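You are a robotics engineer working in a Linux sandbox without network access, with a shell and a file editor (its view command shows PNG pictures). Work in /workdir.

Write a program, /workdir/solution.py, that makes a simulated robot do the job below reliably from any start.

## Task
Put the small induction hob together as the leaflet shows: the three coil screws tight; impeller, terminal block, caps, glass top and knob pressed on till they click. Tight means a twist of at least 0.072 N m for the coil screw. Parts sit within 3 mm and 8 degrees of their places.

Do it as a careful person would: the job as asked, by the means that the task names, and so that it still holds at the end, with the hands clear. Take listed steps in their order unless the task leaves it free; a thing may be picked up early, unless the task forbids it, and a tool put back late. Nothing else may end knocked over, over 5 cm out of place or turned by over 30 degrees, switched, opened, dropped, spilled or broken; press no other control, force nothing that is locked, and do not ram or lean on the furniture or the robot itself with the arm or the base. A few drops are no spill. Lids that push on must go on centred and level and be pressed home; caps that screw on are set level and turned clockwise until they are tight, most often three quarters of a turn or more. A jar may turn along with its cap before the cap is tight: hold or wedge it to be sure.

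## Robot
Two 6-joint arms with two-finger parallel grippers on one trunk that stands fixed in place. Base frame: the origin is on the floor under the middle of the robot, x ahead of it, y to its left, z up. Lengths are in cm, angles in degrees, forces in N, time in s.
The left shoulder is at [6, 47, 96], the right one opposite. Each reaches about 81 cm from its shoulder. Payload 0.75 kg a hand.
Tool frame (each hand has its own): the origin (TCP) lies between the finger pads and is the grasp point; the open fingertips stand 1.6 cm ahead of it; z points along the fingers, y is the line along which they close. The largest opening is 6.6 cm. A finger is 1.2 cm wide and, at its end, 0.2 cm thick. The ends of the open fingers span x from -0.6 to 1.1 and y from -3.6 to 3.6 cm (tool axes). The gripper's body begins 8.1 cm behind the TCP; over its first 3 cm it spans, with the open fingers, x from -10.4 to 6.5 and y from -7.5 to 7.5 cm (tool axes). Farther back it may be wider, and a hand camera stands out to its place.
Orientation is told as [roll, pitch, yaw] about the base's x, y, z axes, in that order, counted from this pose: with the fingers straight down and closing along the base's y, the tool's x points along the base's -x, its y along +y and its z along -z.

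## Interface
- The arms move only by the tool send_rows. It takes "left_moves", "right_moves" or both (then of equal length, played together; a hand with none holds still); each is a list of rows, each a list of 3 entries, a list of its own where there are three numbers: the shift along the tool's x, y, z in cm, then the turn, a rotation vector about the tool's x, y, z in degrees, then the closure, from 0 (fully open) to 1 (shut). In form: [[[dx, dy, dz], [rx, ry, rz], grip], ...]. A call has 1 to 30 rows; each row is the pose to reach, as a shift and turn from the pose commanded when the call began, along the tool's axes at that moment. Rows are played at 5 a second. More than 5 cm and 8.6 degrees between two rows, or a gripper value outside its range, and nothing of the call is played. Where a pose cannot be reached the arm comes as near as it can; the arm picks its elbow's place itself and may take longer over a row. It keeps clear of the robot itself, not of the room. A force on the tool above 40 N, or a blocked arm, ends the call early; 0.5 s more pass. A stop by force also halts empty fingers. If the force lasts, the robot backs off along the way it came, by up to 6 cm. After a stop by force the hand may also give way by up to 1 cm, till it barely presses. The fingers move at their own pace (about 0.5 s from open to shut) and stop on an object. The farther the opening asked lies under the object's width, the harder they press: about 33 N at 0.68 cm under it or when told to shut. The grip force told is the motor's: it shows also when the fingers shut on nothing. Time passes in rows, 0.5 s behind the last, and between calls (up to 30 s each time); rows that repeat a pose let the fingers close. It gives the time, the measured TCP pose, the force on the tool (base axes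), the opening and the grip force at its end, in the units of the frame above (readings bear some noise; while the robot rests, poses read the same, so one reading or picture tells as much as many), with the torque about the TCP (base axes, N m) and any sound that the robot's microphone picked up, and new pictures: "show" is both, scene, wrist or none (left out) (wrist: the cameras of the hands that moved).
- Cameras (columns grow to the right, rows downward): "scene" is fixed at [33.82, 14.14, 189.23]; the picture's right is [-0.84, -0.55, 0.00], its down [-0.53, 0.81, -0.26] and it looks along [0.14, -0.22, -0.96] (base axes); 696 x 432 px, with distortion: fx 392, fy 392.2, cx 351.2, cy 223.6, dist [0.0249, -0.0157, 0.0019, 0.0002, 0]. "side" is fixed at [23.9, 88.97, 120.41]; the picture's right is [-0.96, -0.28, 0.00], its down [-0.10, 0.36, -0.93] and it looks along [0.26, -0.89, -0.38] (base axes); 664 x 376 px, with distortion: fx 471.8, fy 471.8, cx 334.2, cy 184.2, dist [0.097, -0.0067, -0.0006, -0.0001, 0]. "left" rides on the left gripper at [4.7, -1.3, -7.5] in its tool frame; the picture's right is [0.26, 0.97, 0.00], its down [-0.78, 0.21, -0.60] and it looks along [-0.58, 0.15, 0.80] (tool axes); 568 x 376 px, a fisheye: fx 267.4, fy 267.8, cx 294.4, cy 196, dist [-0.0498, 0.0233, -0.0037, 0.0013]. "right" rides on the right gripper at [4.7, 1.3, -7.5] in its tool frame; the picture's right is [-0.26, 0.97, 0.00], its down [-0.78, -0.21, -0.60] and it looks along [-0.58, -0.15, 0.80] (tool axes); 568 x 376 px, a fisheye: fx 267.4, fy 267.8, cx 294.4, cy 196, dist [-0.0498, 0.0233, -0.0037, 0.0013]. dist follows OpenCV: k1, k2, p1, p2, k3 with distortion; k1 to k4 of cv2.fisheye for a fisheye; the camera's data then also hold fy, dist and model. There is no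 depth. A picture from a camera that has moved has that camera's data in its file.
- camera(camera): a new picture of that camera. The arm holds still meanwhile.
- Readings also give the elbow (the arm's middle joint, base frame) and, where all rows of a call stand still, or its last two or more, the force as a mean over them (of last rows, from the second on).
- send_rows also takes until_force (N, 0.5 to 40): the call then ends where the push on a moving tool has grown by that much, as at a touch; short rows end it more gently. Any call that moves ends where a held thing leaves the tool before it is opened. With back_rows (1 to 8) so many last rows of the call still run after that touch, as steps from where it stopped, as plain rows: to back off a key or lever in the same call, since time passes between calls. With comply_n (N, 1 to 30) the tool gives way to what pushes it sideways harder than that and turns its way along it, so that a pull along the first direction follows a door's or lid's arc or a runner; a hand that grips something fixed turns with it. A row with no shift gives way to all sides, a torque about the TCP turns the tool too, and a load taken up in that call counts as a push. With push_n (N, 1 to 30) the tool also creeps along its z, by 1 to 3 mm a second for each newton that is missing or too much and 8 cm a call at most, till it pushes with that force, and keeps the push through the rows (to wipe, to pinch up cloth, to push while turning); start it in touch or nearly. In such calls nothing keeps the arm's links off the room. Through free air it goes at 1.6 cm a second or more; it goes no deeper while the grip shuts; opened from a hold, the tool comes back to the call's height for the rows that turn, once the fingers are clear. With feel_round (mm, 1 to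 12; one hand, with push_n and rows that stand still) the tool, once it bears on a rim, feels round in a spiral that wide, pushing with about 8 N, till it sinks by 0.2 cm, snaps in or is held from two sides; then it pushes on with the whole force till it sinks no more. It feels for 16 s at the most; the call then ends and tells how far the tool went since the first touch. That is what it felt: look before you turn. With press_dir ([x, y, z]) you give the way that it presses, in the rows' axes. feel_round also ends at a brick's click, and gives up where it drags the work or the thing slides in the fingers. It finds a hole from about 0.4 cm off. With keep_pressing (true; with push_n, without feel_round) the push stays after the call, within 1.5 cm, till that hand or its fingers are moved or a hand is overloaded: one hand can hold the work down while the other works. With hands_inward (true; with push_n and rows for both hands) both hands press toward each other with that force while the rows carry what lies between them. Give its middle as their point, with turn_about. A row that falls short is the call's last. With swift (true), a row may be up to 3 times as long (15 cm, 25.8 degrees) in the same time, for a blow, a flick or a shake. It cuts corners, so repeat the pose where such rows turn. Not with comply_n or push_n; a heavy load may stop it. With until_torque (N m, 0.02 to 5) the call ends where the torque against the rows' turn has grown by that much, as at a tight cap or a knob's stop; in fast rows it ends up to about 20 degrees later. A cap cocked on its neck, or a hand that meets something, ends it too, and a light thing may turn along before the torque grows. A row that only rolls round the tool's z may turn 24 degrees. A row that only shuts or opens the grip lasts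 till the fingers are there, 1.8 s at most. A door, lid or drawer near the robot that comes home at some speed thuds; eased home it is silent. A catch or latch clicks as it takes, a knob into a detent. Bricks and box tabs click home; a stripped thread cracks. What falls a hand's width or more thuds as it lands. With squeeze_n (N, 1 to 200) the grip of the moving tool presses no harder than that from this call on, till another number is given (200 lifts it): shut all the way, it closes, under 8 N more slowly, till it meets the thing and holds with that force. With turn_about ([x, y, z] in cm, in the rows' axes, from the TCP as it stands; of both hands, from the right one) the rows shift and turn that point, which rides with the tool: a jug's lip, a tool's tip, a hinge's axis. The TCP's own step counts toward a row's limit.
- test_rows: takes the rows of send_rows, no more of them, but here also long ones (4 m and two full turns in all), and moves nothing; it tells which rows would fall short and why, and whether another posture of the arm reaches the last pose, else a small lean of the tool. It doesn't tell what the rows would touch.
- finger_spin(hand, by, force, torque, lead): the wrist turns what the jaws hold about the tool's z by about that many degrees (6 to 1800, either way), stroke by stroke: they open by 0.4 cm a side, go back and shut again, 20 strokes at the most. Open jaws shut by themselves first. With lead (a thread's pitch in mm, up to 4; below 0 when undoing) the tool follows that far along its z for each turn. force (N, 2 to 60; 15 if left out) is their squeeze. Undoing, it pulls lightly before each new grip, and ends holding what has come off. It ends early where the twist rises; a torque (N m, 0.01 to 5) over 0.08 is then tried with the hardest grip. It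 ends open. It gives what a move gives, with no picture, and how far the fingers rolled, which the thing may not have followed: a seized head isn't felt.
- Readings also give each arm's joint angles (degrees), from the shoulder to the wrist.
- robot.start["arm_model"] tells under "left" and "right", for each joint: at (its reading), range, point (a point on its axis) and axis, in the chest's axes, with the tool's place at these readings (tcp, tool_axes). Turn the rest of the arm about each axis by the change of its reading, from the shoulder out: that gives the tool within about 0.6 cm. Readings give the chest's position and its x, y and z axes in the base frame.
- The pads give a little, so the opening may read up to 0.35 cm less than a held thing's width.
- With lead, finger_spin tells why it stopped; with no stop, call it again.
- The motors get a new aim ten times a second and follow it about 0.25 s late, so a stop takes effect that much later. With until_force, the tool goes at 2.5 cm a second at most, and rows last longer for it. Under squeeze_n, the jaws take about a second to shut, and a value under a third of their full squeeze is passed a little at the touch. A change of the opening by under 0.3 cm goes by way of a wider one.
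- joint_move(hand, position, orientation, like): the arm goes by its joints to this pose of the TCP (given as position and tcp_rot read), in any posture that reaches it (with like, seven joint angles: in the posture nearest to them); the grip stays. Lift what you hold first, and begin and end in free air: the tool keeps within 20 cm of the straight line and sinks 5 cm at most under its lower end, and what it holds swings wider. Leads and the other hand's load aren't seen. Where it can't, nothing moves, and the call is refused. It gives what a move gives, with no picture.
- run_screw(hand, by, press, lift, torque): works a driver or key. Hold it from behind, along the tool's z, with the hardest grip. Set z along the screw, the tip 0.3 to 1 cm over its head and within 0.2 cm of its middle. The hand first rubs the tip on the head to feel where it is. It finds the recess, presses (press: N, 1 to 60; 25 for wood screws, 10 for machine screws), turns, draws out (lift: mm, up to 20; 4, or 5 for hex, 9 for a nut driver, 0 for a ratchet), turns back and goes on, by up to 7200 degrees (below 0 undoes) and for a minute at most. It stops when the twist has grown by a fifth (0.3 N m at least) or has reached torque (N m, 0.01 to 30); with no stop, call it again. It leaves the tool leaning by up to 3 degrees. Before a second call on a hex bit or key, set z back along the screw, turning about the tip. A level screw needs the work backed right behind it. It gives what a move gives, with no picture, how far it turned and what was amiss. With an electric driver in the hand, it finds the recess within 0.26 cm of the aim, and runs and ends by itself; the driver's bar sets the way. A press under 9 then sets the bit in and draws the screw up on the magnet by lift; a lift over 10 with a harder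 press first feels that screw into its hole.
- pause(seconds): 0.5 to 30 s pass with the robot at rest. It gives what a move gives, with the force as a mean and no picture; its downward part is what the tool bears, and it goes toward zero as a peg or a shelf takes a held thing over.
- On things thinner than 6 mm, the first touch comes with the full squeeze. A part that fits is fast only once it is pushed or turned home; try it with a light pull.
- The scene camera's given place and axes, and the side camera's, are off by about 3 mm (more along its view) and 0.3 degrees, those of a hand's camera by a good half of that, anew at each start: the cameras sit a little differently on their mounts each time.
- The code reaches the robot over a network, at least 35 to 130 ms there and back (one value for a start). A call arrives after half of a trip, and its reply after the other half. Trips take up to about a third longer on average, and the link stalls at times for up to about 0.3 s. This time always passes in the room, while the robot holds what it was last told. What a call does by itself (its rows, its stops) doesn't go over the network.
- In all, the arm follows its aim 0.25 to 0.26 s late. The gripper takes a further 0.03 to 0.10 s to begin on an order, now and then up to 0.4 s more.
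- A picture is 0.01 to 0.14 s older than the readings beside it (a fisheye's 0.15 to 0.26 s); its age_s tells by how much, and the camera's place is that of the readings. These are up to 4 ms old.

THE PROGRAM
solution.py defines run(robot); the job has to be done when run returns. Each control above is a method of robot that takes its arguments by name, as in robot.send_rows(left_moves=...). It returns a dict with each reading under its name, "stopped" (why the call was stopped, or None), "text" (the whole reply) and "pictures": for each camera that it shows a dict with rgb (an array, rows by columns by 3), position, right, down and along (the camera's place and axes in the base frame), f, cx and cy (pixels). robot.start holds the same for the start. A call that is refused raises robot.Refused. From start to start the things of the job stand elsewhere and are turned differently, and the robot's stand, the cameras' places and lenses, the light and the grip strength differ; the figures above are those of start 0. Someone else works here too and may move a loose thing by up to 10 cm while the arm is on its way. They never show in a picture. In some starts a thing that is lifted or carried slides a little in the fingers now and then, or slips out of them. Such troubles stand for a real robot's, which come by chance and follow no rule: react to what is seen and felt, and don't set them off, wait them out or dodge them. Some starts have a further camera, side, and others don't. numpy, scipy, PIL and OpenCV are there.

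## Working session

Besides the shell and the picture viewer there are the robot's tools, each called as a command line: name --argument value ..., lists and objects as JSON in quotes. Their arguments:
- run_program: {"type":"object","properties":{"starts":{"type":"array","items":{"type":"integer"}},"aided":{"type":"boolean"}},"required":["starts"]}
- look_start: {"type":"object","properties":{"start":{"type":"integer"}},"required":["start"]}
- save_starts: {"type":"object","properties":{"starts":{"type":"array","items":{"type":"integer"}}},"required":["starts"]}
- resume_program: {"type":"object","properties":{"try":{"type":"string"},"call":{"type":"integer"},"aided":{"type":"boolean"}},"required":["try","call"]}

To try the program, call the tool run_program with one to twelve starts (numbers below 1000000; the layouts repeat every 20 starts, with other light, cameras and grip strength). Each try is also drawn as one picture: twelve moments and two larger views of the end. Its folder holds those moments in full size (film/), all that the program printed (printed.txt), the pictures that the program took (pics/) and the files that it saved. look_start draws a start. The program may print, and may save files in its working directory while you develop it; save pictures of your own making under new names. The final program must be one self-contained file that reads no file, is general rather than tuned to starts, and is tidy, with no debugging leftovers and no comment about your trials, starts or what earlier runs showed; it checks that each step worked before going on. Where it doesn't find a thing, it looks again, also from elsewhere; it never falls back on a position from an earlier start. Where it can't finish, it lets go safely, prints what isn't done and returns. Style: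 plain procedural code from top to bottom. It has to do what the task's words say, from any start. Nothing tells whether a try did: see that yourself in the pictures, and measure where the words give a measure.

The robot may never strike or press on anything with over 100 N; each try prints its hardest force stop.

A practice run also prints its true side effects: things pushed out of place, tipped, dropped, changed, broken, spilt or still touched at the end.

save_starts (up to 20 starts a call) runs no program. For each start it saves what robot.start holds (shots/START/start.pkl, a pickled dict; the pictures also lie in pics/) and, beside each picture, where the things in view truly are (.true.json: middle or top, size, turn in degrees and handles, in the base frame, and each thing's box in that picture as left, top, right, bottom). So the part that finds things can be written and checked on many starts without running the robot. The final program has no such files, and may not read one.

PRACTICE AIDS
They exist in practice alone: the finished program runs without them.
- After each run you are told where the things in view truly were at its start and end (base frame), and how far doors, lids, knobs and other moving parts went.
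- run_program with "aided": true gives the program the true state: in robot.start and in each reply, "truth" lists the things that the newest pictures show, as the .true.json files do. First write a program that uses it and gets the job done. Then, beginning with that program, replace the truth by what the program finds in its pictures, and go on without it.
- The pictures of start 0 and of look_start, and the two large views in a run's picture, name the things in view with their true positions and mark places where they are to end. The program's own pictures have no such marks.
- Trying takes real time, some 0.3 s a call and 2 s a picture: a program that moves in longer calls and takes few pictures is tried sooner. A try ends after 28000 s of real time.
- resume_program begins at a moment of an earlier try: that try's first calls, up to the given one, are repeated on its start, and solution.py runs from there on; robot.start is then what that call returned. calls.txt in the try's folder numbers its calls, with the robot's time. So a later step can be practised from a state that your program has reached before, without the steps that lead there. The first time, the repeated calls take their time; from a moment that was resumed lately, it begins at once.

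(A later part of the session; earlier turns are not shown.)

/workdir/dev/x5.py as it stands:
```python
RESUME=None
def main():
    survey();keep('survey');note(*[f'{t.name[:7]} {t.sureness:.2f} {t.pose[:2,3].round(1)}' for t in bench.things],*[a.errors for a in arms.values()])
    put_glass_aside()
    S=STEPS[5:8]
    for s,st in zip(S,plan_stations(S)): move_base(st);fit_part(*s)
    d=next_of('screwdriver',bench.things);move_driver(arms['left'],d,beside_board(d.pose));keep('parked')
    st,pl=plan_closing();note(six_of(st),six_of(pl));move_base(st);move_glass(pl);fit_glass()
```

```bash
cd /workdir && cat runs/041*/notes.txt | cut -d' ' -f4- | cut -c1-200
```

```text
[26.74 -0.5 94.44 -0.04 86.86 26.64] [26.7, -0.5, 0.0, 94.5, 0.0, 86.8, 26.6]
1 2 0.3 12.7 dq [ 0.03 0.27 -0.03 0.14 0.18 0.05] lead [ 0.13 -0.45 -0.34 -0.12 0.1 0.1 ]
1 2 0.3 13.5 dq [ 0.01 0.1 0.2 -0.04 -0. 0.02] lead [ 0.12 -0.55 -0.24 -0.09 0.1 0.08]
1 2 0.3 14.3 dq [-0.03 -0.05 0.19 0.11 -0.03 -0.09] lead [ 0.15 -0.5 -0.13 -0.2 0.14 0.17]
1 2 0.3 15.1 dq [ 0.04 0.05 0.4 -0.12 0.44 0.09] lead [ 0.11 -0.55 -0.23 -0.08 -0.3 0.08]
1 2 0.3 16.0 dq [-0.02 0.09 0.03 0.11 -0.01 -0.07] lead [ 0.12 -0.65 0.03 -0.19 -0.29 0.15]
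1 2 -0.3 16.8 dq [ 0.01 -0.01 0.1 -0.01 0.01 0.01] lead [ 0.11 -0.64 -0.37 -0.18 -0.29 0.13]
1 2 -0.3 17.6 dq [-0.02 0.02 -0.06 -0.18 -0.28 0.07] lead [ 0.13 -0.66 -0.61 0.01 -0.01 0.07]
1 2 -0.3 18.4 dq [ 0.01 0.01 -0.44 -0.01 0.43 0.02] lead [ 0.12 -0.67 -0.47 0.02 -0.44 0.05]
1 2 -0.3 19.4 dq [ 0.04 -0.02 -0.38 -0.19 -0.02 0.13] lead [ 0.09 -0.65 -0.4 0.21 -0.41 -0.09]
1 2 -0.3 20.2 dq [ 0.01 0.08 -0.47 0.1 0.2 0.07] lead [ 0.08 -0.72 -0.23 0.1 -0.62 -0.16]
1 2 -0.3 21.1 dq [ 0.04 -0.06 0.15 -0.2 -0.4 0.13] lead [ 0.04 -0.66 -0.68 0.3 -0.21 -0.28]
1 2 -0.3 21.9 dq [-0.03 0.1 -0.29 0.34 0.02 -0.09] lead [ 0.07 -0.76 -0.69 -0.04 -0.24 -0.19]
1 1 0.2 22.7 dq [ 0.02 0. 0.02 -0.06 -0.53 0.04] lead [ 0.05 -0.56 -0.71 0.02 0.29 -0.24]
1 1 0.2 23.5 dq [-0.01 0.15 -0.1 0.06 0.46 -0.04] lead [ 0.06 -0.51 -0.6 -0.04 -0.17 -0.2 ]
1 1 0.2 24.3 dq [ 0.02 0.17 -0.07 -0.04 0.2 0.03] lead [ 0.04 -0.48 -0.53 -0. -0.37 -0.23]
1 1 -0.5 25.1 dq [-0.04 -0.02 -0.13 -0.06 -0.05 -0.1 ] lead [ 0.08 -0.96 -0.39 0.05 -0.31 -0.13]
1 1 -0.5 26.0 dq [ 0.02 0.02 -0.07 -0.12 -0.16 0.18] lead [ 0.06 -1.48 -0.32 0.17 -0.15 -0.31]
1 1 -0.5 26.8 dq [-0. 0. -0.06 0. -0.04 -0.39] lead [ 0.06 -1.98 -0.26 0.17 -0.11 0.08]
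1 1 -0.5 27.6 dq [ 0.01 -0.31 0.19 -0.07 -0.29 0.05] lead [ 0.04 -2.18 -0.45 0.24 0.18 0.03]
1 1 -0.5 28.4 dq [-0.01 -0.55 0.11 0.05 0.04 -0.03] lead [ 0.06 -2.13 -0.55 0.19 0.13 0.06]
1 1 -0.5 29.2 dq [-0.01 -0.19 -0.1 -0. 0.29 0. ] lead [ 0.07 -2.44 -0.46 0.19 -0.16 0.06]
1 4 -0.15 30.1 dq [ 0.02 -0.12 0.15 0.01 -0.13 0.01] lead [ 0.05 -2.32 -0.61 0.19 -0.18 0.04]
1 4 -0.15 30.9 dq [-0.04 0.03 -0.32 0.02 0.19 -0.04] lead [ 0.09 -2.35 -0.29 0.17 -0.52 0.09]
1 4 -0.15 31.7 dq [-0. -0.07 0.06 0.01 -0.09 -0.01] lead [ 0.09 -2.28 -0.35 0.15 -0.57 0.1 ]
1 4 0.15 32.5 dq [ 0.03 0.02 -0.09 -0.01 0.07 0.04] lead [ 0.06 -2.3 -0.26 0.16 -0.49 0.06]
1 4 0.15 33.3 dq [ 0. 0.02 -0.09 -0. 0.07 0. ] lead [ 0.06 -2.31 -0.17 0.16 -0.42 0.06]
1 4 0.15 34.1 dq [ 0.03 -0.14 0.25 -0.08 -0.42 0.07] lead [ 0.03 -2.18 -0.42 0.25 0.15 -0.01]
1 4 0.15 34.9 dq [-0.01 -0.05 0.11 0. -0.06 -0.01] lead [ 0.03 -2.13 -0.52 0.24 0.36 -0. ]
1 4 0.15 35.7 dq [-0.03 -0.08 0.11 0.34 0.71 -0.1 ] lead [ 0.07 -2.05 -0.63 -0.1 -0.2 0.09]
1 4 0.15 36.6 dq [ 0. 0.02 -0.09 -0. 0.07 0. ] lead [ 0.07 -2.07 -0.54 -0.1 -0.12 0.09]
0 2 0.3 40.6 dq [-0.03 0.06 0.25 0.09 -0. -0.07] lead [ 0.04 -0.32 -0.49 0.34 0.27 -0.21]
0 2 0.3 41.5 dq [ 0.03 0.01 0.2 -0.03 -0.01 0.04] lead [ 0.01 -0.33 -0.39 0.37 0.28 -0.24]
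0 2 0.3 42.3 dq [ 0.01 0. 0.28 -0.02 -0.08 0.02] lead [-0.01 -0.33 -0.37 0.39 0.37 -0.26]
0 2 0.3 43.1 dq [-0.01 0.02 0.32 0.4 0. -0.11] lead [ 0. -0.35 -0.39 -0.01 0.36 -0.15]
0 2 0.3 43.9 dq [-0. 0.04 0.2 -0.13 0.15 -0.04] lead [ 0.01 -0.39 -0.29 0.13 0.22 -0.11]
0 2 -0.3 44.7 dq [-0.02 0.08 0.07 0.05 0.45 -0.05] lead [ 0.03 -0.47 -0.67 0.08 -0.23 -0.06]
0 2 -0.3 45.6 dq [ 0.03 0.02 -0.4 -0.2 0.06 0.13] lead [-0. -0.5 -0.57 0.28 -0.29 -0.2 ]
0 2 -0.3 46.4 dq [-0.02 0.08 -0.22 0.23 -0.04 -0.02] lead [ 0.02 -0.58 -0.65 0.05 -0.25 -0.17]
0 2 -0.3 47.2 dq [-0.01 0.02 -0.39 -0.16 -0.04 -0.02] lead [ 0.02 -0.59 -0.56 0.21 -0.21 -0.15]
0 2 -0.3 48.0 dq [ 0. 0.09 -0.5 0.11 0.22 0.06] lead [ 0.02 -0.69 -0.36 0.1 -0.42 -0.21]
0 2 -0.3 48.8 dq [-0.02 0.04 -0.15 -0.08 0.1 -0.07] lead [ 0.04 -0.72 -0.51 0.19 -0.53 -0.14]
0 2 -0.3 49.7 dq [ 0. -0.11 0.1 0.22 -0.37 0.1 ] lead [ 0.03 -0.61 -0.91 -0.03 -0.16 -0.23]
0 1 0.2 50.5 dq [-0. 0.12 -0.37 0.06 -0.04 -0.12] lead [ 0.03 -0.53 -0.53 -0.09 -0.12 -0.11]
0 1 0.2 51.3 dq [ 0.05 -0.03 0.05 -0.09 -0.33 0.09] lead [-0.01 -0.3 -0.58 -0. 0.21 -0.2 ]
0 1 0.2 52.1 dq [-0.04 0.26 0.09 0.06 0.26 -0.07] lead [ 0.02 -0.35 -0.68 -0.06 -0.05 -0.13]
0 1 -0.5 52.9 dq [-0.02 -0.01 0.01 -0.08 -0.01 -0.07] lead [ 0.04 -0.85 -0.69 0.03 -0.04 -0.05]
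0 1 -0.5 53.7 dq [ 0.01 0. -0.02 -0.12 0.01 0.07] lead [ 0.03 -1.35 -0.66 0.14 -0.05 -0.12]
0 1 -0.5 54.5 dq [ 0.01 0.06 -0.19 -0. 0.13 0.01] lead [ 0.02 -1.91 -0.47 0.15 -0.18 -0.14]
0 1 -0.5 55.4 dq [-0.01 -0.15 0. 0.02 -0.05 -0.01] lead [ 0.03 -2.26 -0.47 0.12 -0.13 -0.12]
0 1 -0.5 56.2 dq [-0.02 -0.44 -0.03 0.04 -0.13 0.07] lead [ 0.04 -2.32 -0.44 0.08 0. -0.19]
0 1 -0.5 57.0 dq [ 0.01 -0.23 -0.19 -0.02 0.51 0.03] lead [ 0.03 -2.6 -0.26 0.1 -0.51 -0.22]
0 4 -0.15 57.8 dq [ 0.01 -0.07 0.05 0.01 -0.08 0.01] lead [ 0.02 -2.52 -0.31 0.09 -0.58 -0.23]
0 4 -0.15 58.6 dq [-0.03 -0.21 0.05 0.09 -0.53 -0.07] lead [ 0.05 -2.31 -0.36 0. -0.2 -0.16]
0 4 -0.15 59.5 dq [-0.01 0.01 -0.05 0. 0.04 -0.01] lead [ 0.06 -2.31 -0.31 -0. -0.39 -0.15]
0 4 0.15 60.3 dq [ 0.01 -0. -0.06 -0. 0.06 0.01] lead [ 0.05 -2.31 -0.25 0. -0.3 -0.16]
0 4 0.15 61.1 dq [ 0.03 -0.07 0.06 0. -0.1 0.02] lead [ 0.03 -2.25 -0.31 -0. -0.06 -0.19]
0 4 0.15 61.9 dq [-0. -0.03 0.01 0.01 -0.08 -0.01] lead [ 0.03 -2.22 -0.32 -0.02 0.17 -0.18]
0 4 0.15 62.7 dq [ 0. 0. -0.04 -0.01 0.14 0.01] lead [ 0.03 -2.22 -0.28 -0. 0.19 -0.19]
0 4 0.15 63.5 dq [-0.02 -0.08 0.07 -0.05 0.51 0.01] lead [ 0.05 -2.14 -0.34 0.05 -0.18 -0.19]
0 4 0.15 64.3 dq [ 0. -0.07 0.11 0.01 -0.14 -0. ] lead [ 0.04 -2.07 -0.45 0.04 0.11 -0.19]
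```

```bash
cd /workdir && ls && wc -l src/* dev/spy.py dev/x5.py && cat mk.sh && cat src/a_math.py src/b_solids.py
```

```text
__pycache__
dev
mk.sh
pics
runs
shots
solution.py
src
start0
   68 src/a_math.py
  134 src/b2_kit.py
  127 src/b_solids.py
  257 src/c_arm.py
  272 src/d_vision.py
  235 src/e_survey.py
  185 src/f_plan.py
  196 src/g_slide.py
  114 src/h_fit.py
  128 src/i_screws.py
   84 src/j_glass.py
   39 dev/spy.py
    8 dev/x5.py
 1847 total
#!/bin/bash
# mk.sh [harness] : builds solution.py
cd /workdir; cat $(ls src/*.py | sed 's/b_/b1_/' | sort | sed 's/b1_/b_/') ${1:+dev/spy.py dev/$1.py} > solution.py; python -m py_compile solution.py && wc -l solution.py
import functools
import itertools
from collections import namedtuple
from types import SimpleNamespace

import cv2
import numpy as np
from scipy.optimize import least_squares
from scipy.spatial.distance import cdist
from scipy.spatial.transform import Rotation

# ----------------------------------------------------------------------------
# Poses (4 x 4 matrices; centimetres and degrees throughout)
# ----------------------------------------------------------------------------

inv = np.linalg.inv
norm = np.linalg.norm


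def shift(x=0.0, y=0.0, z=0.0):
    pose = np.eye(4)
    pose[:3, 3] = x, y, z
    return pose


def turn(x=0.0, y=0.0, z=0.0):
    """Rotation by a rotation vector."""
    pose = np.eye(4)
    pose[:3, :3] = cv2.Rodrigues(np.radians([x, y, z]))[0]
    return pose


def nudge(six):
    """Pose from a shift and a rotation vector."""
    pose = turn(*six[3:])
    pose[:3, 3] = six[:3]
    return pose


def six_of(pose):
    """Shift and rotation vector of a pose."""
    return np.r_[pose[:3, 3], Rotation.from_matrix(pose[:3, :3]).as_rotvec(degrees=True)]


def carry(pose, points):
    return np.asarray(points, float) @ pose[:3, :3].T + pose[:3, 3]


def wrap(angle, period=360.0):
    return (angle + period / 2) % period - period / 2


def bearing(vector):
    return np.degrees(np.arctan2(vector[1], vector[0]))


def yaw_of(pose):
    return np.degrees(np.arctan2(pose[1, 0] - pose[0, 1], pose[0, 0] + pose[1, 1]))


def tilt_of(pose):
    return np.degrees(np.arccos(np.clip(pose[2, 2], -1, 1)))


def polar(radius, angle):
    return radius * np.array([np.cos(np.radians(angle)), np.sin(np.radians(angle))])


# ----------------------------------------------------------------------------
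# Shapes: upright prisms with rounded corners
# ----------------------------------------------------------------------------

# use: which edges show (t top, b bottom, s sides, r a rounded rim) and whether it hides what is behind it (o)
Solid = namedtuple("Solid", "x y hx hy corner z0 z1 yaw use")


def block(x, y, hx, hy, z0, z1, use="tbso", corner=0.0, yaw=0.0):
    return Solid(x, y, hx, hy, corner, z0, z1, yaw, use)


def drum(x, y, radius, z0, z1, use="tbso"):
    return Solid(x, y, radius, radius, radius, z0, z1, 0.0, use)


def circle(x, y, radius, z):
    return drum(x, y, radius, z, z, "t")


def moved(shape, x, y, z):
    return [solid._replace(x=solid.x + x, y=solid.y + y, z0=solid.z0 + z, z1=solid.z1 + z) for solid in shape]


def spacing(solid):
    return min(max((solid.hx + solid.hy) / 18, 0.07), 0.6)


@functools.cache
def outline(solid):
    """Points round a solid's plan, in order, and their outward normals."""
    step = spacing(solid)
    points, normals = [], []
    for side in range(4):
        out, along = polar(1, 90 * side), polar(1, 90 * side + 90)
        depth, half = (solid.hy, solid.hx) if side % 2 else (solid.hx, solid.hy)
        flat = half - solid.corner
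        count = int(round(2 * flat / step))
        for i in range(count):
            points.append(out * depth + along * flat * ((2 * i + 1) / count - 1))
            normals.append(out)
        count = int(round(solid.corner * np.pi / 2 / step))
        for i in range(count):
            normals.append(polar(1, 90 * (side + (i + 0.5) / count)))
            points.append(out * (depth - solid.corner) + along * flat + normals[-1] * solid.corner)
    spin = turn(z=solid.yaw)[:2, :2]
    return np.array(points) @ spin.T + (solid.x, solid.y), np.array(normals) @ spin.T


def edges_of(shape, eye):
    """Edges that face the eye, as rows of a point and the stretch of edge round it."""
    rows = []
    for solid in shape:
        if solid.use == "o":
            continue
        points, normals = outline(solid)
        facing = ((eye[:2] - points) * normals).sum(1) > 0
        along = normals[:, ::-1] * (-1, 1) * spacing(solid)
        for letter, z, whole in (("t", solid.z1, eye[2] > solid.z1), ("b", solid.z0, eye[2] < solid.z0)):
            if letter in solid.use:
                rows.append(np.insert(np.c_[points, along], [2, 4], [z, 0], axis=1)[facing | whole])
        if "r" in solid.use:
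            out, up = polar(0.2, bearing((((eye[:2] - points) * normals).sum(1), eye[2] - solid.z1)) + np.where(facing, 90, -90))
            rows.append(np.c_[points + out[:, None] * normals, solid.z1 + up, along, 0 * up])
        if "s" in solid.use:
            heights = np.arange(solid.z0 + 0.07, solid.z1 - 0.03, 0.1)
            rows.append(np.reshape([[x, y, z, 0, 0, 0.1] for x, y in flanks(solid, eye) for z in heights], (-1, 6)))
    return np.vstack(rows)


def flanks(solid, eye):
    """The two places where the line of sight grazes a solid's plan."""
    spin = turn(z=solid.yaw)[:2, :2]
    local = (eye[:2] - (solid.x, solid.y)) @ spin
    inner = np.array([solid.hx, solid.hy]) - solid.corner
    if norm(np.maximum(abs(local) - inner, 0)) < solid.corner + 0.2:
        return []
    centres = inner * np.array([[1, 1], [1, -1], [-1, 1], [-1, -1]])
    middle = bearing(-local)
    angles = wrap(bearing((centres - local).T) - middle)
    spread = np.degrees(np.arcsin(solid.corner / norm(centres - local, axis=1)))
    places = []
    for sign in (1, -1):
        i = np.argmax(sign * angles + spread)
        places.append(centres[i] + polar(solid.corner, middle + angles[i] + sign * (spread[i] + 90)))
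    return np.array(places) @ spin.T + (solid.x, solid.y)


def hidden_by(shape, points, eye, grow):
    """Which of the points the shape, grown by a margin, hides from the eye."""
    hidden = np.zeros(len(points), bool)
    for solid in shape:
        if "o" not in solid.use:
            continue
        to_solid = turn(z=-solid.yaw) @ shift(-solid.x, -solid.y, -(solid.z0 + solid.z1) / 2)
        start = carry(to_solid, points)
        way = carry(to_solid, eye) - start + 1e-9
        half = np.maximum(np.array([solid.hx, solid.hy, (solid.z1 - solid.z0) / 2]) + grow, 0.01)
        if solid.corner < solid.hx:
            half[:2] -= 0.3 * solid.corner
        a, b = (-half - start) / way, (half - start) / way
        enter, leave = np.minimum(a, b).max(1), np.maximum(a, b).min(1)
        if solid.corner == solid.hx == solid.hy:
            length = (way[:, :2] ** 2).sum(1)
            middle = -(start[:, :2] * way[:, :2]).sum(1) / length
            chord = np.sqrt(np.maximum(middle ** 2 - ((start[:, :2] ** 2).sum(1) - half[0] ** 2) / length, 0))
            enter, leave = np.maximum(enter, middle - chord), np.minimum(leave, middle + chord)
        hidden |= np.maximum(enter, 0) < np.minimum(leave, 1)
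    return hidden


def distance_to(shape, points):
    """Distance of points from a shape, below zero inside it."""
    nearest = np.full(points.shape[:-1], np.inf)
    for solid in shape:
        if "o" in solid.use:
            local = carry(turn(z=-solid.yaw) @ shift(-solid.x, -solid.y, -(solid.z0 + solid.z1) / 2), points)
            x, y, z = np.moveaxis(abs(local), -1, 0)
            plan = corner_distance(x - solid.hx + solid.corner, y - solid.hy + solid.corner) - solid.corner
            nearest = np.minimum(nearest, corner_distance(plan, z - (solid.z1 - solid.z0) / 2))
    return nearest


def corner_distance(a, b):
    return np.hypot(np.maximum(a, 0), np.maximum(b, 0)) + np.minimum(np.maximum(a, b), 0)
```

```bash
cd /workdir && cat src/b2_kit.py src/c_arm.py
```

```text
# ----------------------------------------------------------------------------
# The kit: each shape stands on its own origin, the way it sits in the hob
# ----------------------------------------------------------------------------

COIL_MIDDLE = np.array([2.3, 0.0])
COIL_ANGLES = (0, 120, 240)
COIL_POSTS = [COIL_MIDDLE + polar(8, angle) for angle in COIL_ANGLES]
MODULE_PEGS = [(7.8, -1.9), (2.2, 9.5)]
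STRIP_PEGS = [(-12, 7.7), (-12, -7.7)]
WALL = SimpleNamespace(x=14.2, y=11.8, top=4.8, bottom=0.9, floor=1.2)

BOARD = [block(0, 0, 19, 45, -1.2, 0, "to")]
BASE = [
    block(0, 0, WALL.x, WALL.y, WALL.bottom, WALL.top - 0.28, "r", 1.0),
    block(0, 0, WALL.x, WALL.y, WALL.bottom, WALL.floor, "o"),
    *[block(side * WALL.x, 0, 0.2, 12, WALL.bottom, WALL.top - 0.25, "o") for side in (1, -1)],
    *[block(0, side * WALL.y, 14.4, 0.2, WALL.bottom, WALL.top - 0.25, "o") for side in (1, -1)],
    *[circle(9, -7.5, radius, WALL.floor) for radius in (1.5, 1.78, 2.13, 2.41, 2.78, 3.05)],
    *[drum(*post, 0.66, WALL.floor, 3.6) for post in COIL_POSTS],
    *[circle(*post, 0.21, 3.6) for post in COIL_POSTS],
    *[block(*(post + polar(0.98, angle + side)), 0.5, 0.06, 3.4, 4.0, "to", yaw=angle)
      for post, angle in zip(COIL_POSTS, COIL_ANGLES) for side in (90, -90)],
    *[block(2.3, -7.5 + side * 2.9, 0.5, 0.45, WALL.floor, 2.35) for side in (1, -1)],
    *[drum(x, y, 0.2, 1.2, 1.9, "so") for x, y in ((12, -4.5), (6, -10.5), (12, 8.1), (12, 5.9))],
    *[drum(x, y, 0.61, WALL.floor, 1.5, "to") for x, y in MODULE_PEGS],
    *[drum(10 - x, y, 0.5, WALL.floor, 1.5, "to") for x, y in MODULE_PEGS],
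    *[drum(x, y, 0.6, WALL.floor, 3.9) for x, y in STRIP_PEGS],
    *[drum(*peg, 0.23, z, z + 0.7, "s") for pegs, z in ((MODULE_PEGS, 1.5), (STRIP_PEGS, 3.9)) for peg in pegs],
    block(-12, 0, 0.6, 5.5, WALL.floor, 3.9),
]
GLASS = [
    block(-0.1, 0, 14.4, 12, 0.65, 2.55, "tbo", 1.2),
    *[block(0.75, side * 12.8, 2.47, 0.75, 1.2, 2.3, "to", 0.3) for side in (1, -1)],
    circle(*COIL_MIDDLE, 7.25, 2.55), circle(*COIL_MIDDLE, 7.0, 2.55), circle(-12, 5.55, 0.88, 2.55), circle(-12, 2.95, 0.92, 2.55),
    circle(-12, -4.8, 0.48, 2.55), block(-12, -0.6, 0.95, 1.68, 2.55, 2.55, "t"),
]
DRIVER = [block(0, 1.7, 1.7, 1.7, 0, 1.6, "to", 0.8), block(0, -0.8, 1.35, 0.7, 0, 2.2, "to", 0.2),
          block(0, -3.7, 0.25, 2.2, 0, 0.75, "to"), block(0, 1, 1.0, 2.0, 0, 3.3, "o")]
UPRIGHT_DRIVER = [
    drum(0, 0, 0.26, 0.05, 1.35, "bso"), drum(0, 0, 0.25, 1.35, 4.5, "so"), block(0, 0, 1.35, 1.3, 4.47, 5.5, "tbs", 1.05),
    block(0, 0, 1.68, 1.64, 6.9, 8.67, "ts", 1.25), drum(0, 0, 1.3, 4.47, 6.4, "o"), drum(0, 0, 1.62, 6.6, 9.0, "o"),
]
LYING = shift(0, -5.9, 0.42) @ turn(x=-82)
BELLY = 7.2
TERMINAL = [block(0, 0, 0.8, 1.8, 0, 1.2), block(0, 0, 0.7, 0.48, 1.2, 1.65),
            circle(0, 1.1, 0.24, 1.2), circle(0, -1.1, 0.24, 1.2)]
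FAN_FRAME = [
    block(0, 0, 3.5, 3.5, 0, 0.3, "tbo", 0.4), drum(0, 0, 1.1, 0.3, 0.7), drum(0, 0, 3.3, 0.3, 1.65, "ts"),
    circle(0, 0, 3.03, 1.65), drum(0, 0, 0.2, 0.7, 1.6, "o"), circle(3, 3, 0.25, 0.3), circle(-3, -3, 0.25, 0.3),
    *[block(*polar(3.16, angle), 0.14, 0.85, 0.3, 1.65, "o", yaw=angle) for angle in range(0, 360, 30)],
]
BAFFLE = [block(0, 0, 0.17, 3, 0.8, 2.3, "tso"), block(0, 0, 0.17, 3, 0, 0.8, "o")]
IMPELLER = [drum(0, 0, 1.2, 0.85, 1.3, "to"), drum(0, 0, 2.8, 0.1, 0.85, "o")]
STRIP = [
    block(0, 0, 1.6, 8.5, 0, 0.16, "to"), block(0, -0.6, 0.7, 1.45, 0.16, 1.4), block(0, -4.8, 0.69, 0.7, 0.16, 0.7),
    drum(0, -4.8, 0.27, 0.7, 3.8, "tso"), drum(0, 5.6, 0.37, 0.16, 0.6, "so"), drum(0, 3.0, 0.37, 0.16, 0.6, "so"),
    circle(0, 7.7, 0.24, 0.16), circle(0, -7.7, 0.24, 0.16),
]
MODULE = [
    block(0, 0, 3.6, 6.5, 0, 0.16, "to"), block(-0.53, -1.2, 2.15, 1.7, 0.16, 1.87),
    block(-1.43, -5, 1.6, 0.7, 0.16, 1.7), block(2.38, 4.4, 0.6, 1.4, 0.16, 1.55), drum(-0.43, 3, 1.28, 0.16, 1.0, "o"),
    circle(2.8, -5.7, 0.24, 0.16), circle(-2.8, 5.7, 0.24, 0.16),
]
CAP = [drum(0, 0, 0.59, 0, 1.08)]
SPRING = [drum(0, 0, 0.55, 0, 1.65)]
COIL = [
    drum(0, 0, 6.7, 0, 0.5, "tbo"), circle(0, 0, 2.3, 0.5), drum(0, 0, 1.5, 0.5, 1.2, "to"), circle(0, 0, 0.85, 1.2),
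    *[block(*polar(7.7, angle), 1.2, 0.7, 0, 0.4, "tbo", yaw=angle) for angle in COIL_ANGLES],
    *[circle(*polar(8, angle), 0.24, 0.4) for angle in COIL_ANGLES],
    *[block(*polar(4.5, angle), 2.3, 0.28, 0.5, 0.8, "to", yaw=angle) for angle in range(0, 360, 60)],
]
SCREW = [drum(0, 0, 0.42, 0.85, 1.17), drum(0, 0, 0.2, 0, 0.85, "o")]
HOLDER = [drum(0, 0, 0.8, 0, 1.5), circle(0, 0, 0.45, 1.5)]
SENSOR = [drum(0, 0, 0.77, 1.05, 1.35), drum(0, 0, 0.35, 0, 1.05, "o")]
KNOB = [drum(0, 0, 1.45, 0, 1.5)]

# Weights on the logarithms of red, green and blue that tell a part's colour from the board's.
PALE, RED, WARM, ANY = (-5, 0, 5), (3, -3, 0), (3, 0, -3), None

# tip: where the fingertips go; yaws: the ways that the hand may face (None: the part may be turned at will);
# width and opening: of the jaws; lean: how far the hand may lean.
Grip = namedtuple("Grip", "tip yaws width opening lean", defaults=(35,))
ALL_ROUND = range(0, 360, 15)

# period: the turn after which it looks the same (0: round); feet: heights at which it may stand;
# rest: what it is laid out on.
Kind = namedtuple("Kind", "shape period tint grips feet rest", defaults=((), (0,), ()))


def slats(half_length, offset):
    return [block(0, side * offset, half_length, 0.25, -1, 0, "o") for side in (1, -1)]


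# In the order in which they are looked for.
KINDS = {
    "glass top": Kind(GLASS, 360, ANY),
    "base": Kind(BASE, 360, ANY),
    "coil": Kind(COIL, 120, ANY, [Grip((0, 0, 0.62), ALL_ROUND, 3.0, 3.8)], (1, 0), slats(7.4, 4.5)),
    "power module": Kind(MODULE, 360, ANY, [Grip((-0.53, -1.2, 0.7), (90, -90), 4.35, 5.3)], (1, 0), slats(2.9, 3.64)),
    "key strip": Kind(STRIP, 360, ANY, [Grip((0, -0.6, 0.4), (90, -90), 1.4, 2.3)], (1, 0), slats(1.3, 4.76)),
    "fan frame": Kind(FAN_FRAME, 180, WARM, [Grip((*polar(3.13, angle), 0.55), (angle + 90, angle - 90), 0.35, 1.4)
                                             for angle in range(0, 360, 30)]),
    "screwdriver": Kind(DRIVER, 360, ANY),
    "knob": Kind(KNOB, 0, PALE, [Grip((0, 0, 0.4), None, 2.9, 3.8)]),
    "impeller": Kind(IMPELLER, 0, PALE, [Grip((0, 0, 0.9), None, 2.4, 3.2)]),
    "terminal block": Kind(TERMINAL, 180, WARM, [Grip((0, 0, 0.35), (0, 180), 3.6, 4.5), Grip((0, 0, 0.35), (90, -90), 1.6, 2.4)]),
    "air baffle": Kind(BAFFLE, 180, PALE, [Grip((0, 0, 1.1), (90, -90), 0.3, 1.4)], rest=[block(0, 0, 0.9, 3.8, 0, 0.8, "o")]),
    "sensor holder": Kind(HOLDER, 0, PALE, [Grip((0, 0, 0.85), None, 1.6, 2.4)]),
    "heat sensor": Kind(SENSOR, 0, PALE, [Grip((0, 0, 1.0), None, 1.55, 2.4)], rest=[block(0, 0, 1.1, 1.1, 0, 0.9, "o")]),
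    "cap": Kind(CAP, 0, RED, [Grip((0, 0, 0.3), None, 1.15, 1.9)]),
    "spring": Kind(SPRING, 0, PALE, [Grip((0, 0, 0.6), None, 1.1, 1.9)]),
    "screw": Kind(SCREW, 0, PALE, [Grip((0, 0, 0.8), None, 0.8, 1.5, 14)], rest=[block(0, 0, 1, 1.5, 0, 0.5, "o")]),
}
COUNTS = {"cap": 4, "spring": 2, "screw": 3}

# The leaflet's steps inside the base: the part, its seat, and how it is made fast.
STEPS = [
    ("terminal block", (12, 7, WALL.floor), "click"),
    ("fan frame", (9, -7.5, WALL.floor), "set"),
    ("air baffle", (2.3, -7.5, WALL.floor), "set"),
    ("impeller", (9, -7.5, WALL.floor + 0.8), "click"),
    ("power module", (5, 3.8, 1.5), "set"),
    ("key strip", (-12, 0, 3.9), "set"),
    *[("cap", (*peg, 4.06), "click") for peg in STRIP_PEGS],
    *[("cap", (*peg, 1.66), "click") for peg in MODULE_PEGS],
    *[("spring", (-12, y, 4.06), "set") for y in (5.6, 3.0)],
    ("coil", (*COIL_MIDDLE, 3.6), "set"),
    *[("screw", (*COIL_POSTS[number], 3.5), "set") for number in (1, 0, 2)],
    *[("screwdriver", (*COIL_POSTS[number], 3.1), "drive") for number in (0, 2, 1)],
    ("sensor holder", (*COIL_MIDDLE, 4.0), "set"),
    ("heat sensor", (*COIL_MIDDLE, 4.45), "set"),
]


# ----------------------------------------------------------------------------
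# Arms: kinematics, errors of the readings, and moves through the joints' friction
# ----------------------------------------------------------------------------

UPPER_ARM = (5.955, 0.0, 30.0)
FOREARM = 30.0
HAND = 19.97
REACH = 59.6
DOWN = np.diag([-1.0, 1.0, -1.0, 1.0])
FINGERTIP = np.array([0.24, 0.0, 1.58])

# Lead of the command over the reading, for a joint that turns back and one that turns on,
# and its growth as the arm stretches out.
LEAD = np.array([[-0.2, -1.45, -0.85, -0.2, -0.2, -0.3], [0.2, -0.1, 0.1, 0.2, 0.15, 0.3]])
LEAD_GROWTH = np.array([[0, -0.95, -0.35, 0, 0, 0], [0, -0.2, 0.15, 0, 0, 0]])

# N cm per degree that a joint is held back from its command.
STIFFNESS = np.array([140, 420, 460, 55, 100, 30])

arms = {}
link = SimpleNamespace(robot=None, time=0.0, clicks=0, pops=0)


class Setback(Exception):
    """A step did not come off."""


def forward(arm, q):
    elbow = shift(*arm.shoulder) @ turn(z=q[0]) @ turn(y=q[1]) @ shift(*UPPER_ARM) @ turn(y=q[2])
    return elbow @ shift(z=FOREARM) @ turn(z=q[3]) @ turn(y=q[4]) @ turn(z=q[5]) @ shift(z=HAND)


def wrist_of(arm, pose):
    """The wrist's place at true poses of the tool, counted from the shoulder."""
    return pose[..., :3, 3] - HAND * pose[..., :3, 2] - arm.shoulder - arm.errors[6:9]


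def joints_for(arm, pose):
    wrist, upper = pose[:3, 3] - HAND * pose[:3, 2] - arm.shoulder, norm(UPPER_ARM)
    crank = bearing(UPPER_ARM[::-2])
    cosine = (wrist @ wrist - upper ** 2 - FOREARM ** 2) / (2 * upper * FOREARM)
    bend = np.degrees(np.arccos(np.clip(cosine, -1, 1)))
    waist = bearing(wrist)
    pitch = bearing((wrist[2], norm(wrist[:2]))) - bearing(polar(FOREARM, bend) + (upper, 0))
    hand = (turn(z=waist) @ turn(y=pitch + bend)).T @ pose
    return np.array([waist, pitch - crank, bend + crank, bearing(hand[:, 2]), tilt_of(hand),
                     bearing((-hand[2, 0], hand[2, 1]))])


def true_pose(arm, q):
    """Where the tool truly is at these joint readings."""
    return shift(*arm.errors[6:9]) @ forward(arm, q + arm.errors[:6])


def reading_for(arm, pose):
    """The joint readings at which the tool truly has this pose."""
    return joints_for(arm, shift(*-arm.errors[6:9]) @ pose) - arm.errors[:6]


def within_reach(arm, pose):
    """The pose, drawn toward the shoulder as far as it has to be."""
    wrist = wrist_of(arm, pose)
    excess = norm(wrist[:2]) - np.sqrt(REACH ** 2 - wrist[2] ** 2)
    return shift(*polar(-max(excess, 0), bearing(wrist))) @ pose


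def tip_of(pose):
    return pose[..., :3, :3] @ FINGERTIP + pose[..., :3, 3]


def pose_read(reply, hand):
    pose = shift(*reply[hand + "_position"])
    pose[:3, :3] = Rotation.from_euler("xyz", reply[hand + "_tcp_rot"], degrees=True).as_matrix()
    return pose @ DOWN


def take_readings(reply):
    link.time = reply["time"]
    link.clicks += "snap" in reply["text"]
    link.pops += " pop" in reply["text"]
    for hand, arm in arms.items():
        arm.q = joints_for(arm, pose_read(reply, hand))
        arm.pose = true_pose(arm, arm.q)
        arm.gap = reply[hand + "_finger_gap"]
        arm.grip_force = reply[hand + "_gripper_force"]
        arm.force = np.array(reply.get(hand + "_mean force", reply[hand + "_ft_force"]))


def connect(robot):
    link.robot = robot
    for hand in ("left", "right"):
        shoulder = np.round(robot.start["chest position"], 1) + robot.start["arm_model"][hand]["point"][1]
        arms[hand] = SimpleNamespace(name=hand, shoulder=shoulder, errors=np.zeros(15), grip=0.0, load=np.zeros(3),
                                     command=None, held=None, lead_fix=np.zeros((2, 6)),
                                     mount=inv(pose_read(robot.start, hand)) @ given_pose(robot.start["pictures"][hand]))
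    take_readings(robot.start)


def lead_to(arm, q):
    """The joint command that brings the arm to these readings against its friction and its load."""
    arm.edge = np.clip(arm.edge + (q - arm.aim) / 0.06, 0, 1)
    arm.aim = q
    stretch = (norm(wrist_of(arm, forward(arm, q))[:2]) - 35) / 20
    back, on = LEAD + stretch * LEAD_GROWTH + arm.lead_fix
    command = q + back + (on - back) * arm.edge
    if arm.load.any():
        levers = np.degrees([tip_of(forward(arm, q + step)) - tip_of(forward(arm, q)) for step in np.eye(6)])
        command += levers @ arm.load / STIFFNESS
    return command


def regain(arm):
    """Make the commanded pose known again, as it is not at first and after a stop."""
    if arm.command is None:
        arm.aim, arm.edge = arm.q, np.full(6, 0.5)
        command = forward(arm, lead_to(arm, arm.q))
        angles = Rotation.from_matrix((command @ DOWN)[:3, :3]).as_euler("xyz", degrees=True)
        take_readings(link.robot.joint_move(hand=arm.name, position=command[:3, 3].tolist(), orientation=angles.tolist()))
        arm.command = command


def aimed(arm):
    """The true pose that the arm was last sent to."""
    regain(arm)
    return true_pose(arm, arm.aim)


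def follow(paths, **options):
    """Play lists of true poses, about one row each, with one hand or both; gives the last reply."""
    moving = [arms[hand] for hand in paths]
    for arm in moving:
        regain(arm)
    rows = [[arm.command for arm in moving]]
    for poses in zip(*paths.values()):
        last = rows[-1]
        steps = np.array([six_of(inv(start) @ forward(arm, lead_to(arm, reading_for(arm, pose))))
                          for arm, start, pose in zip(moving, last, poses)])
        count = int((norm(steps.reshape(-1, 2, 3), axis=2) / (4.7, 8.3)).max()) + 1
        rows += [[start @ nudge(step * (i + 1) / count) for start, step in zip(last, steps)] for i in range(count)]
    for chunk in np.array_split(rows[1:], np.ceil((len(rows) - 1) / 24)):
        moves = {}
        for arm, poses in zip(moving, chunk.swapaxes(0, 1)):
            steps = [six_of(inv(arm.command) @ pose).round(2) for pose in poses]
            moves[arm.name + "_moves"] = [[step[:3].tolist(), step[3:].tolist(), arm.grip] for step in steps]
            arm.command = arm.command @ nudge(steps[-1])
        reply = link.robot.send_rows(**moves, **options)
        take_readings(reply)
        if reply["stopped"] or "out of reach" in reply["text"]:
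            for arm in moving:
                arm.command = None
            raise Setback(reply["stopped"] or "out of reach")
    return reply


def easing(length):
    """Shares of a way that is so many full rows long, with ever shorter rows at its end."""
    left, step = [0.0], 0.08
    while left[-1] + 1.2 * step < length:
        left.append(left[-1] + step)
        step = min(2.3 * step, 1)
    return 1 - np.array(left[::-1]) / max(length, 1e-6)


def way_between(arm, start, goal, step):
    """Poses along which the wrist goes straight in plan, the tool climbs evenly and its roll stays clear of the stops."""
    ends = []
    for end in (start, goal):
        heading = bearing(wrist_of(arm, end))
        lean = polar(tilt_of(end @ DOWN), bearing(end[:, 2]) - 90)
        yaw = yaw_of(turn(*-lean) @ end @ DOWN)
        ends.append(np.r_[carry(end, (0, 0, -HAND))[:2], end[2, 3], lean, heading + wrap(yaw - heading)])
    change = ends[1] - ends[0]
    poses = []
    for share in easing(max(norm((goal - start)[:3, 3]) / step, norm(change[3:]) / 7.5)):
        x, y, z, *lean, yaw = ends[0] + share * change
        pose = shift(x, y) @ turn(*lean) @ turn(z=yaw) @ DOWN @ shift(z=HAND)
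        poses.append(within_reach(arm, shift(z=z - pose[2, 3]) @ pose))
    return poses


def go(arm, pose, step=3.0):
    follow({arm.name: way_between(arm, aimed(arm), pose, step)})


def go_through(stops, step=3.0):
    """Take one hand or both, in step, through equally many poses."""
    paths = {hand: [aimed(arms[hand])] for hand in stops}
    for goals in zip(*stops.values()):
        ways = [way_between(arms[hand], paths[hand][-1], goal, step) for hand, goal in zip(stops, goals)]
        count = max(map(len, ways))
        for hand, way in zip(stops, ways):
            paths[hand] += way + way[-1:] * (count - len(way))
    follow({hand: path[1:] for hand, path in paths.items()})


def stay(arm, rows=1, **options):
    return follow({arm.name: [aimed(arm)] * rows}, **options)


def roll(arm, by, step=22.5, **options):
    """Roll the wrist alone, clockwise as seen from behind; gives whether the torque stopped it."""
    angles = np.linspace(0, by, max(int(np.ceil(abs(by) / step)), 1) + 1)[1:].tolist()
    reply = link.robot.send_rows(**{arm.name + "_moves": [[[0, 0, 0], [0, 0, angle], arm.grip] for angle in angles]}, **options)
    take_readings(reply)
    arm.aim = arm.aim + (0, 0, 0, 0, 0, by)
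    arm.command = None if reply["stopped"] else arm.command @ turn(z=by)
    if reply["stopped"] and "torque grew" not in reply["stopped"]:
        raise Setback(reply["stopped"])
    return bool(reply["stopped"])


def miss(arm, pose):
    """How far the fingertips are from where this pose has them."""
    return tip_of(arm.pose) - tip_of(pose)


def learn_lead(arm):
    """After a move through free air: correct the lead by what the joints fell short."""
    short = np.clip(arm.aim - arm.q, -0.8, 0.8)
    arm.lead_fix = np.clip(0.97 * arm.lead_fix + short * (0.2 + 0.4 * np.array([1 - arm.edge, arm.edge])), -1.5, 1.5)
    arm.aim = arm.q


def settle(arm, pose, tolerance=0.06, step=1.5):
    """Go to a pose in free air and correct till the readings agree."""
    go(arm, pose, step)
    for attempt in range(10):
        if norm(miss(arm, pose) * (1, 1, 0.6)) < tolerance * (1 + attempt / 8):
            break
        learn_lead(arm)
        go(arm, pose)


def lower(arm, pose, start, end=-0.9):
    """Go down toward a pose in short steps till something bears the hand; gives how far above the pose that is."""
    for height in np.arange(start, end - 0.01, -0.3):
        go(arm, shift(z=height) @ pose, 0.3)
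        if miss(arm, pose)[2] > height + 0.25:
            break
    return miss(arm, pose)[2]


def closure(gap):
    return float(np.clip(1 - gap / 6.58, 0, 1))


def set_gap(hands, gap, force=200):
    for arm in hands:
        arm.grip = closure(gap)
    follow({arm.name: [aimed(arm)] * 2 for arm in hands}, squeeze_n=force)


def hand_at(tip, yaw, lean=0.0):
    """Tool pose with the fingertips at a point, its camera facing along yaw, leaning that way."""
    return shift(*tip) @ turn(z=yaw) @ turn(y=-lean) @ DOWN @ shift(*-FINGERTIP)
```

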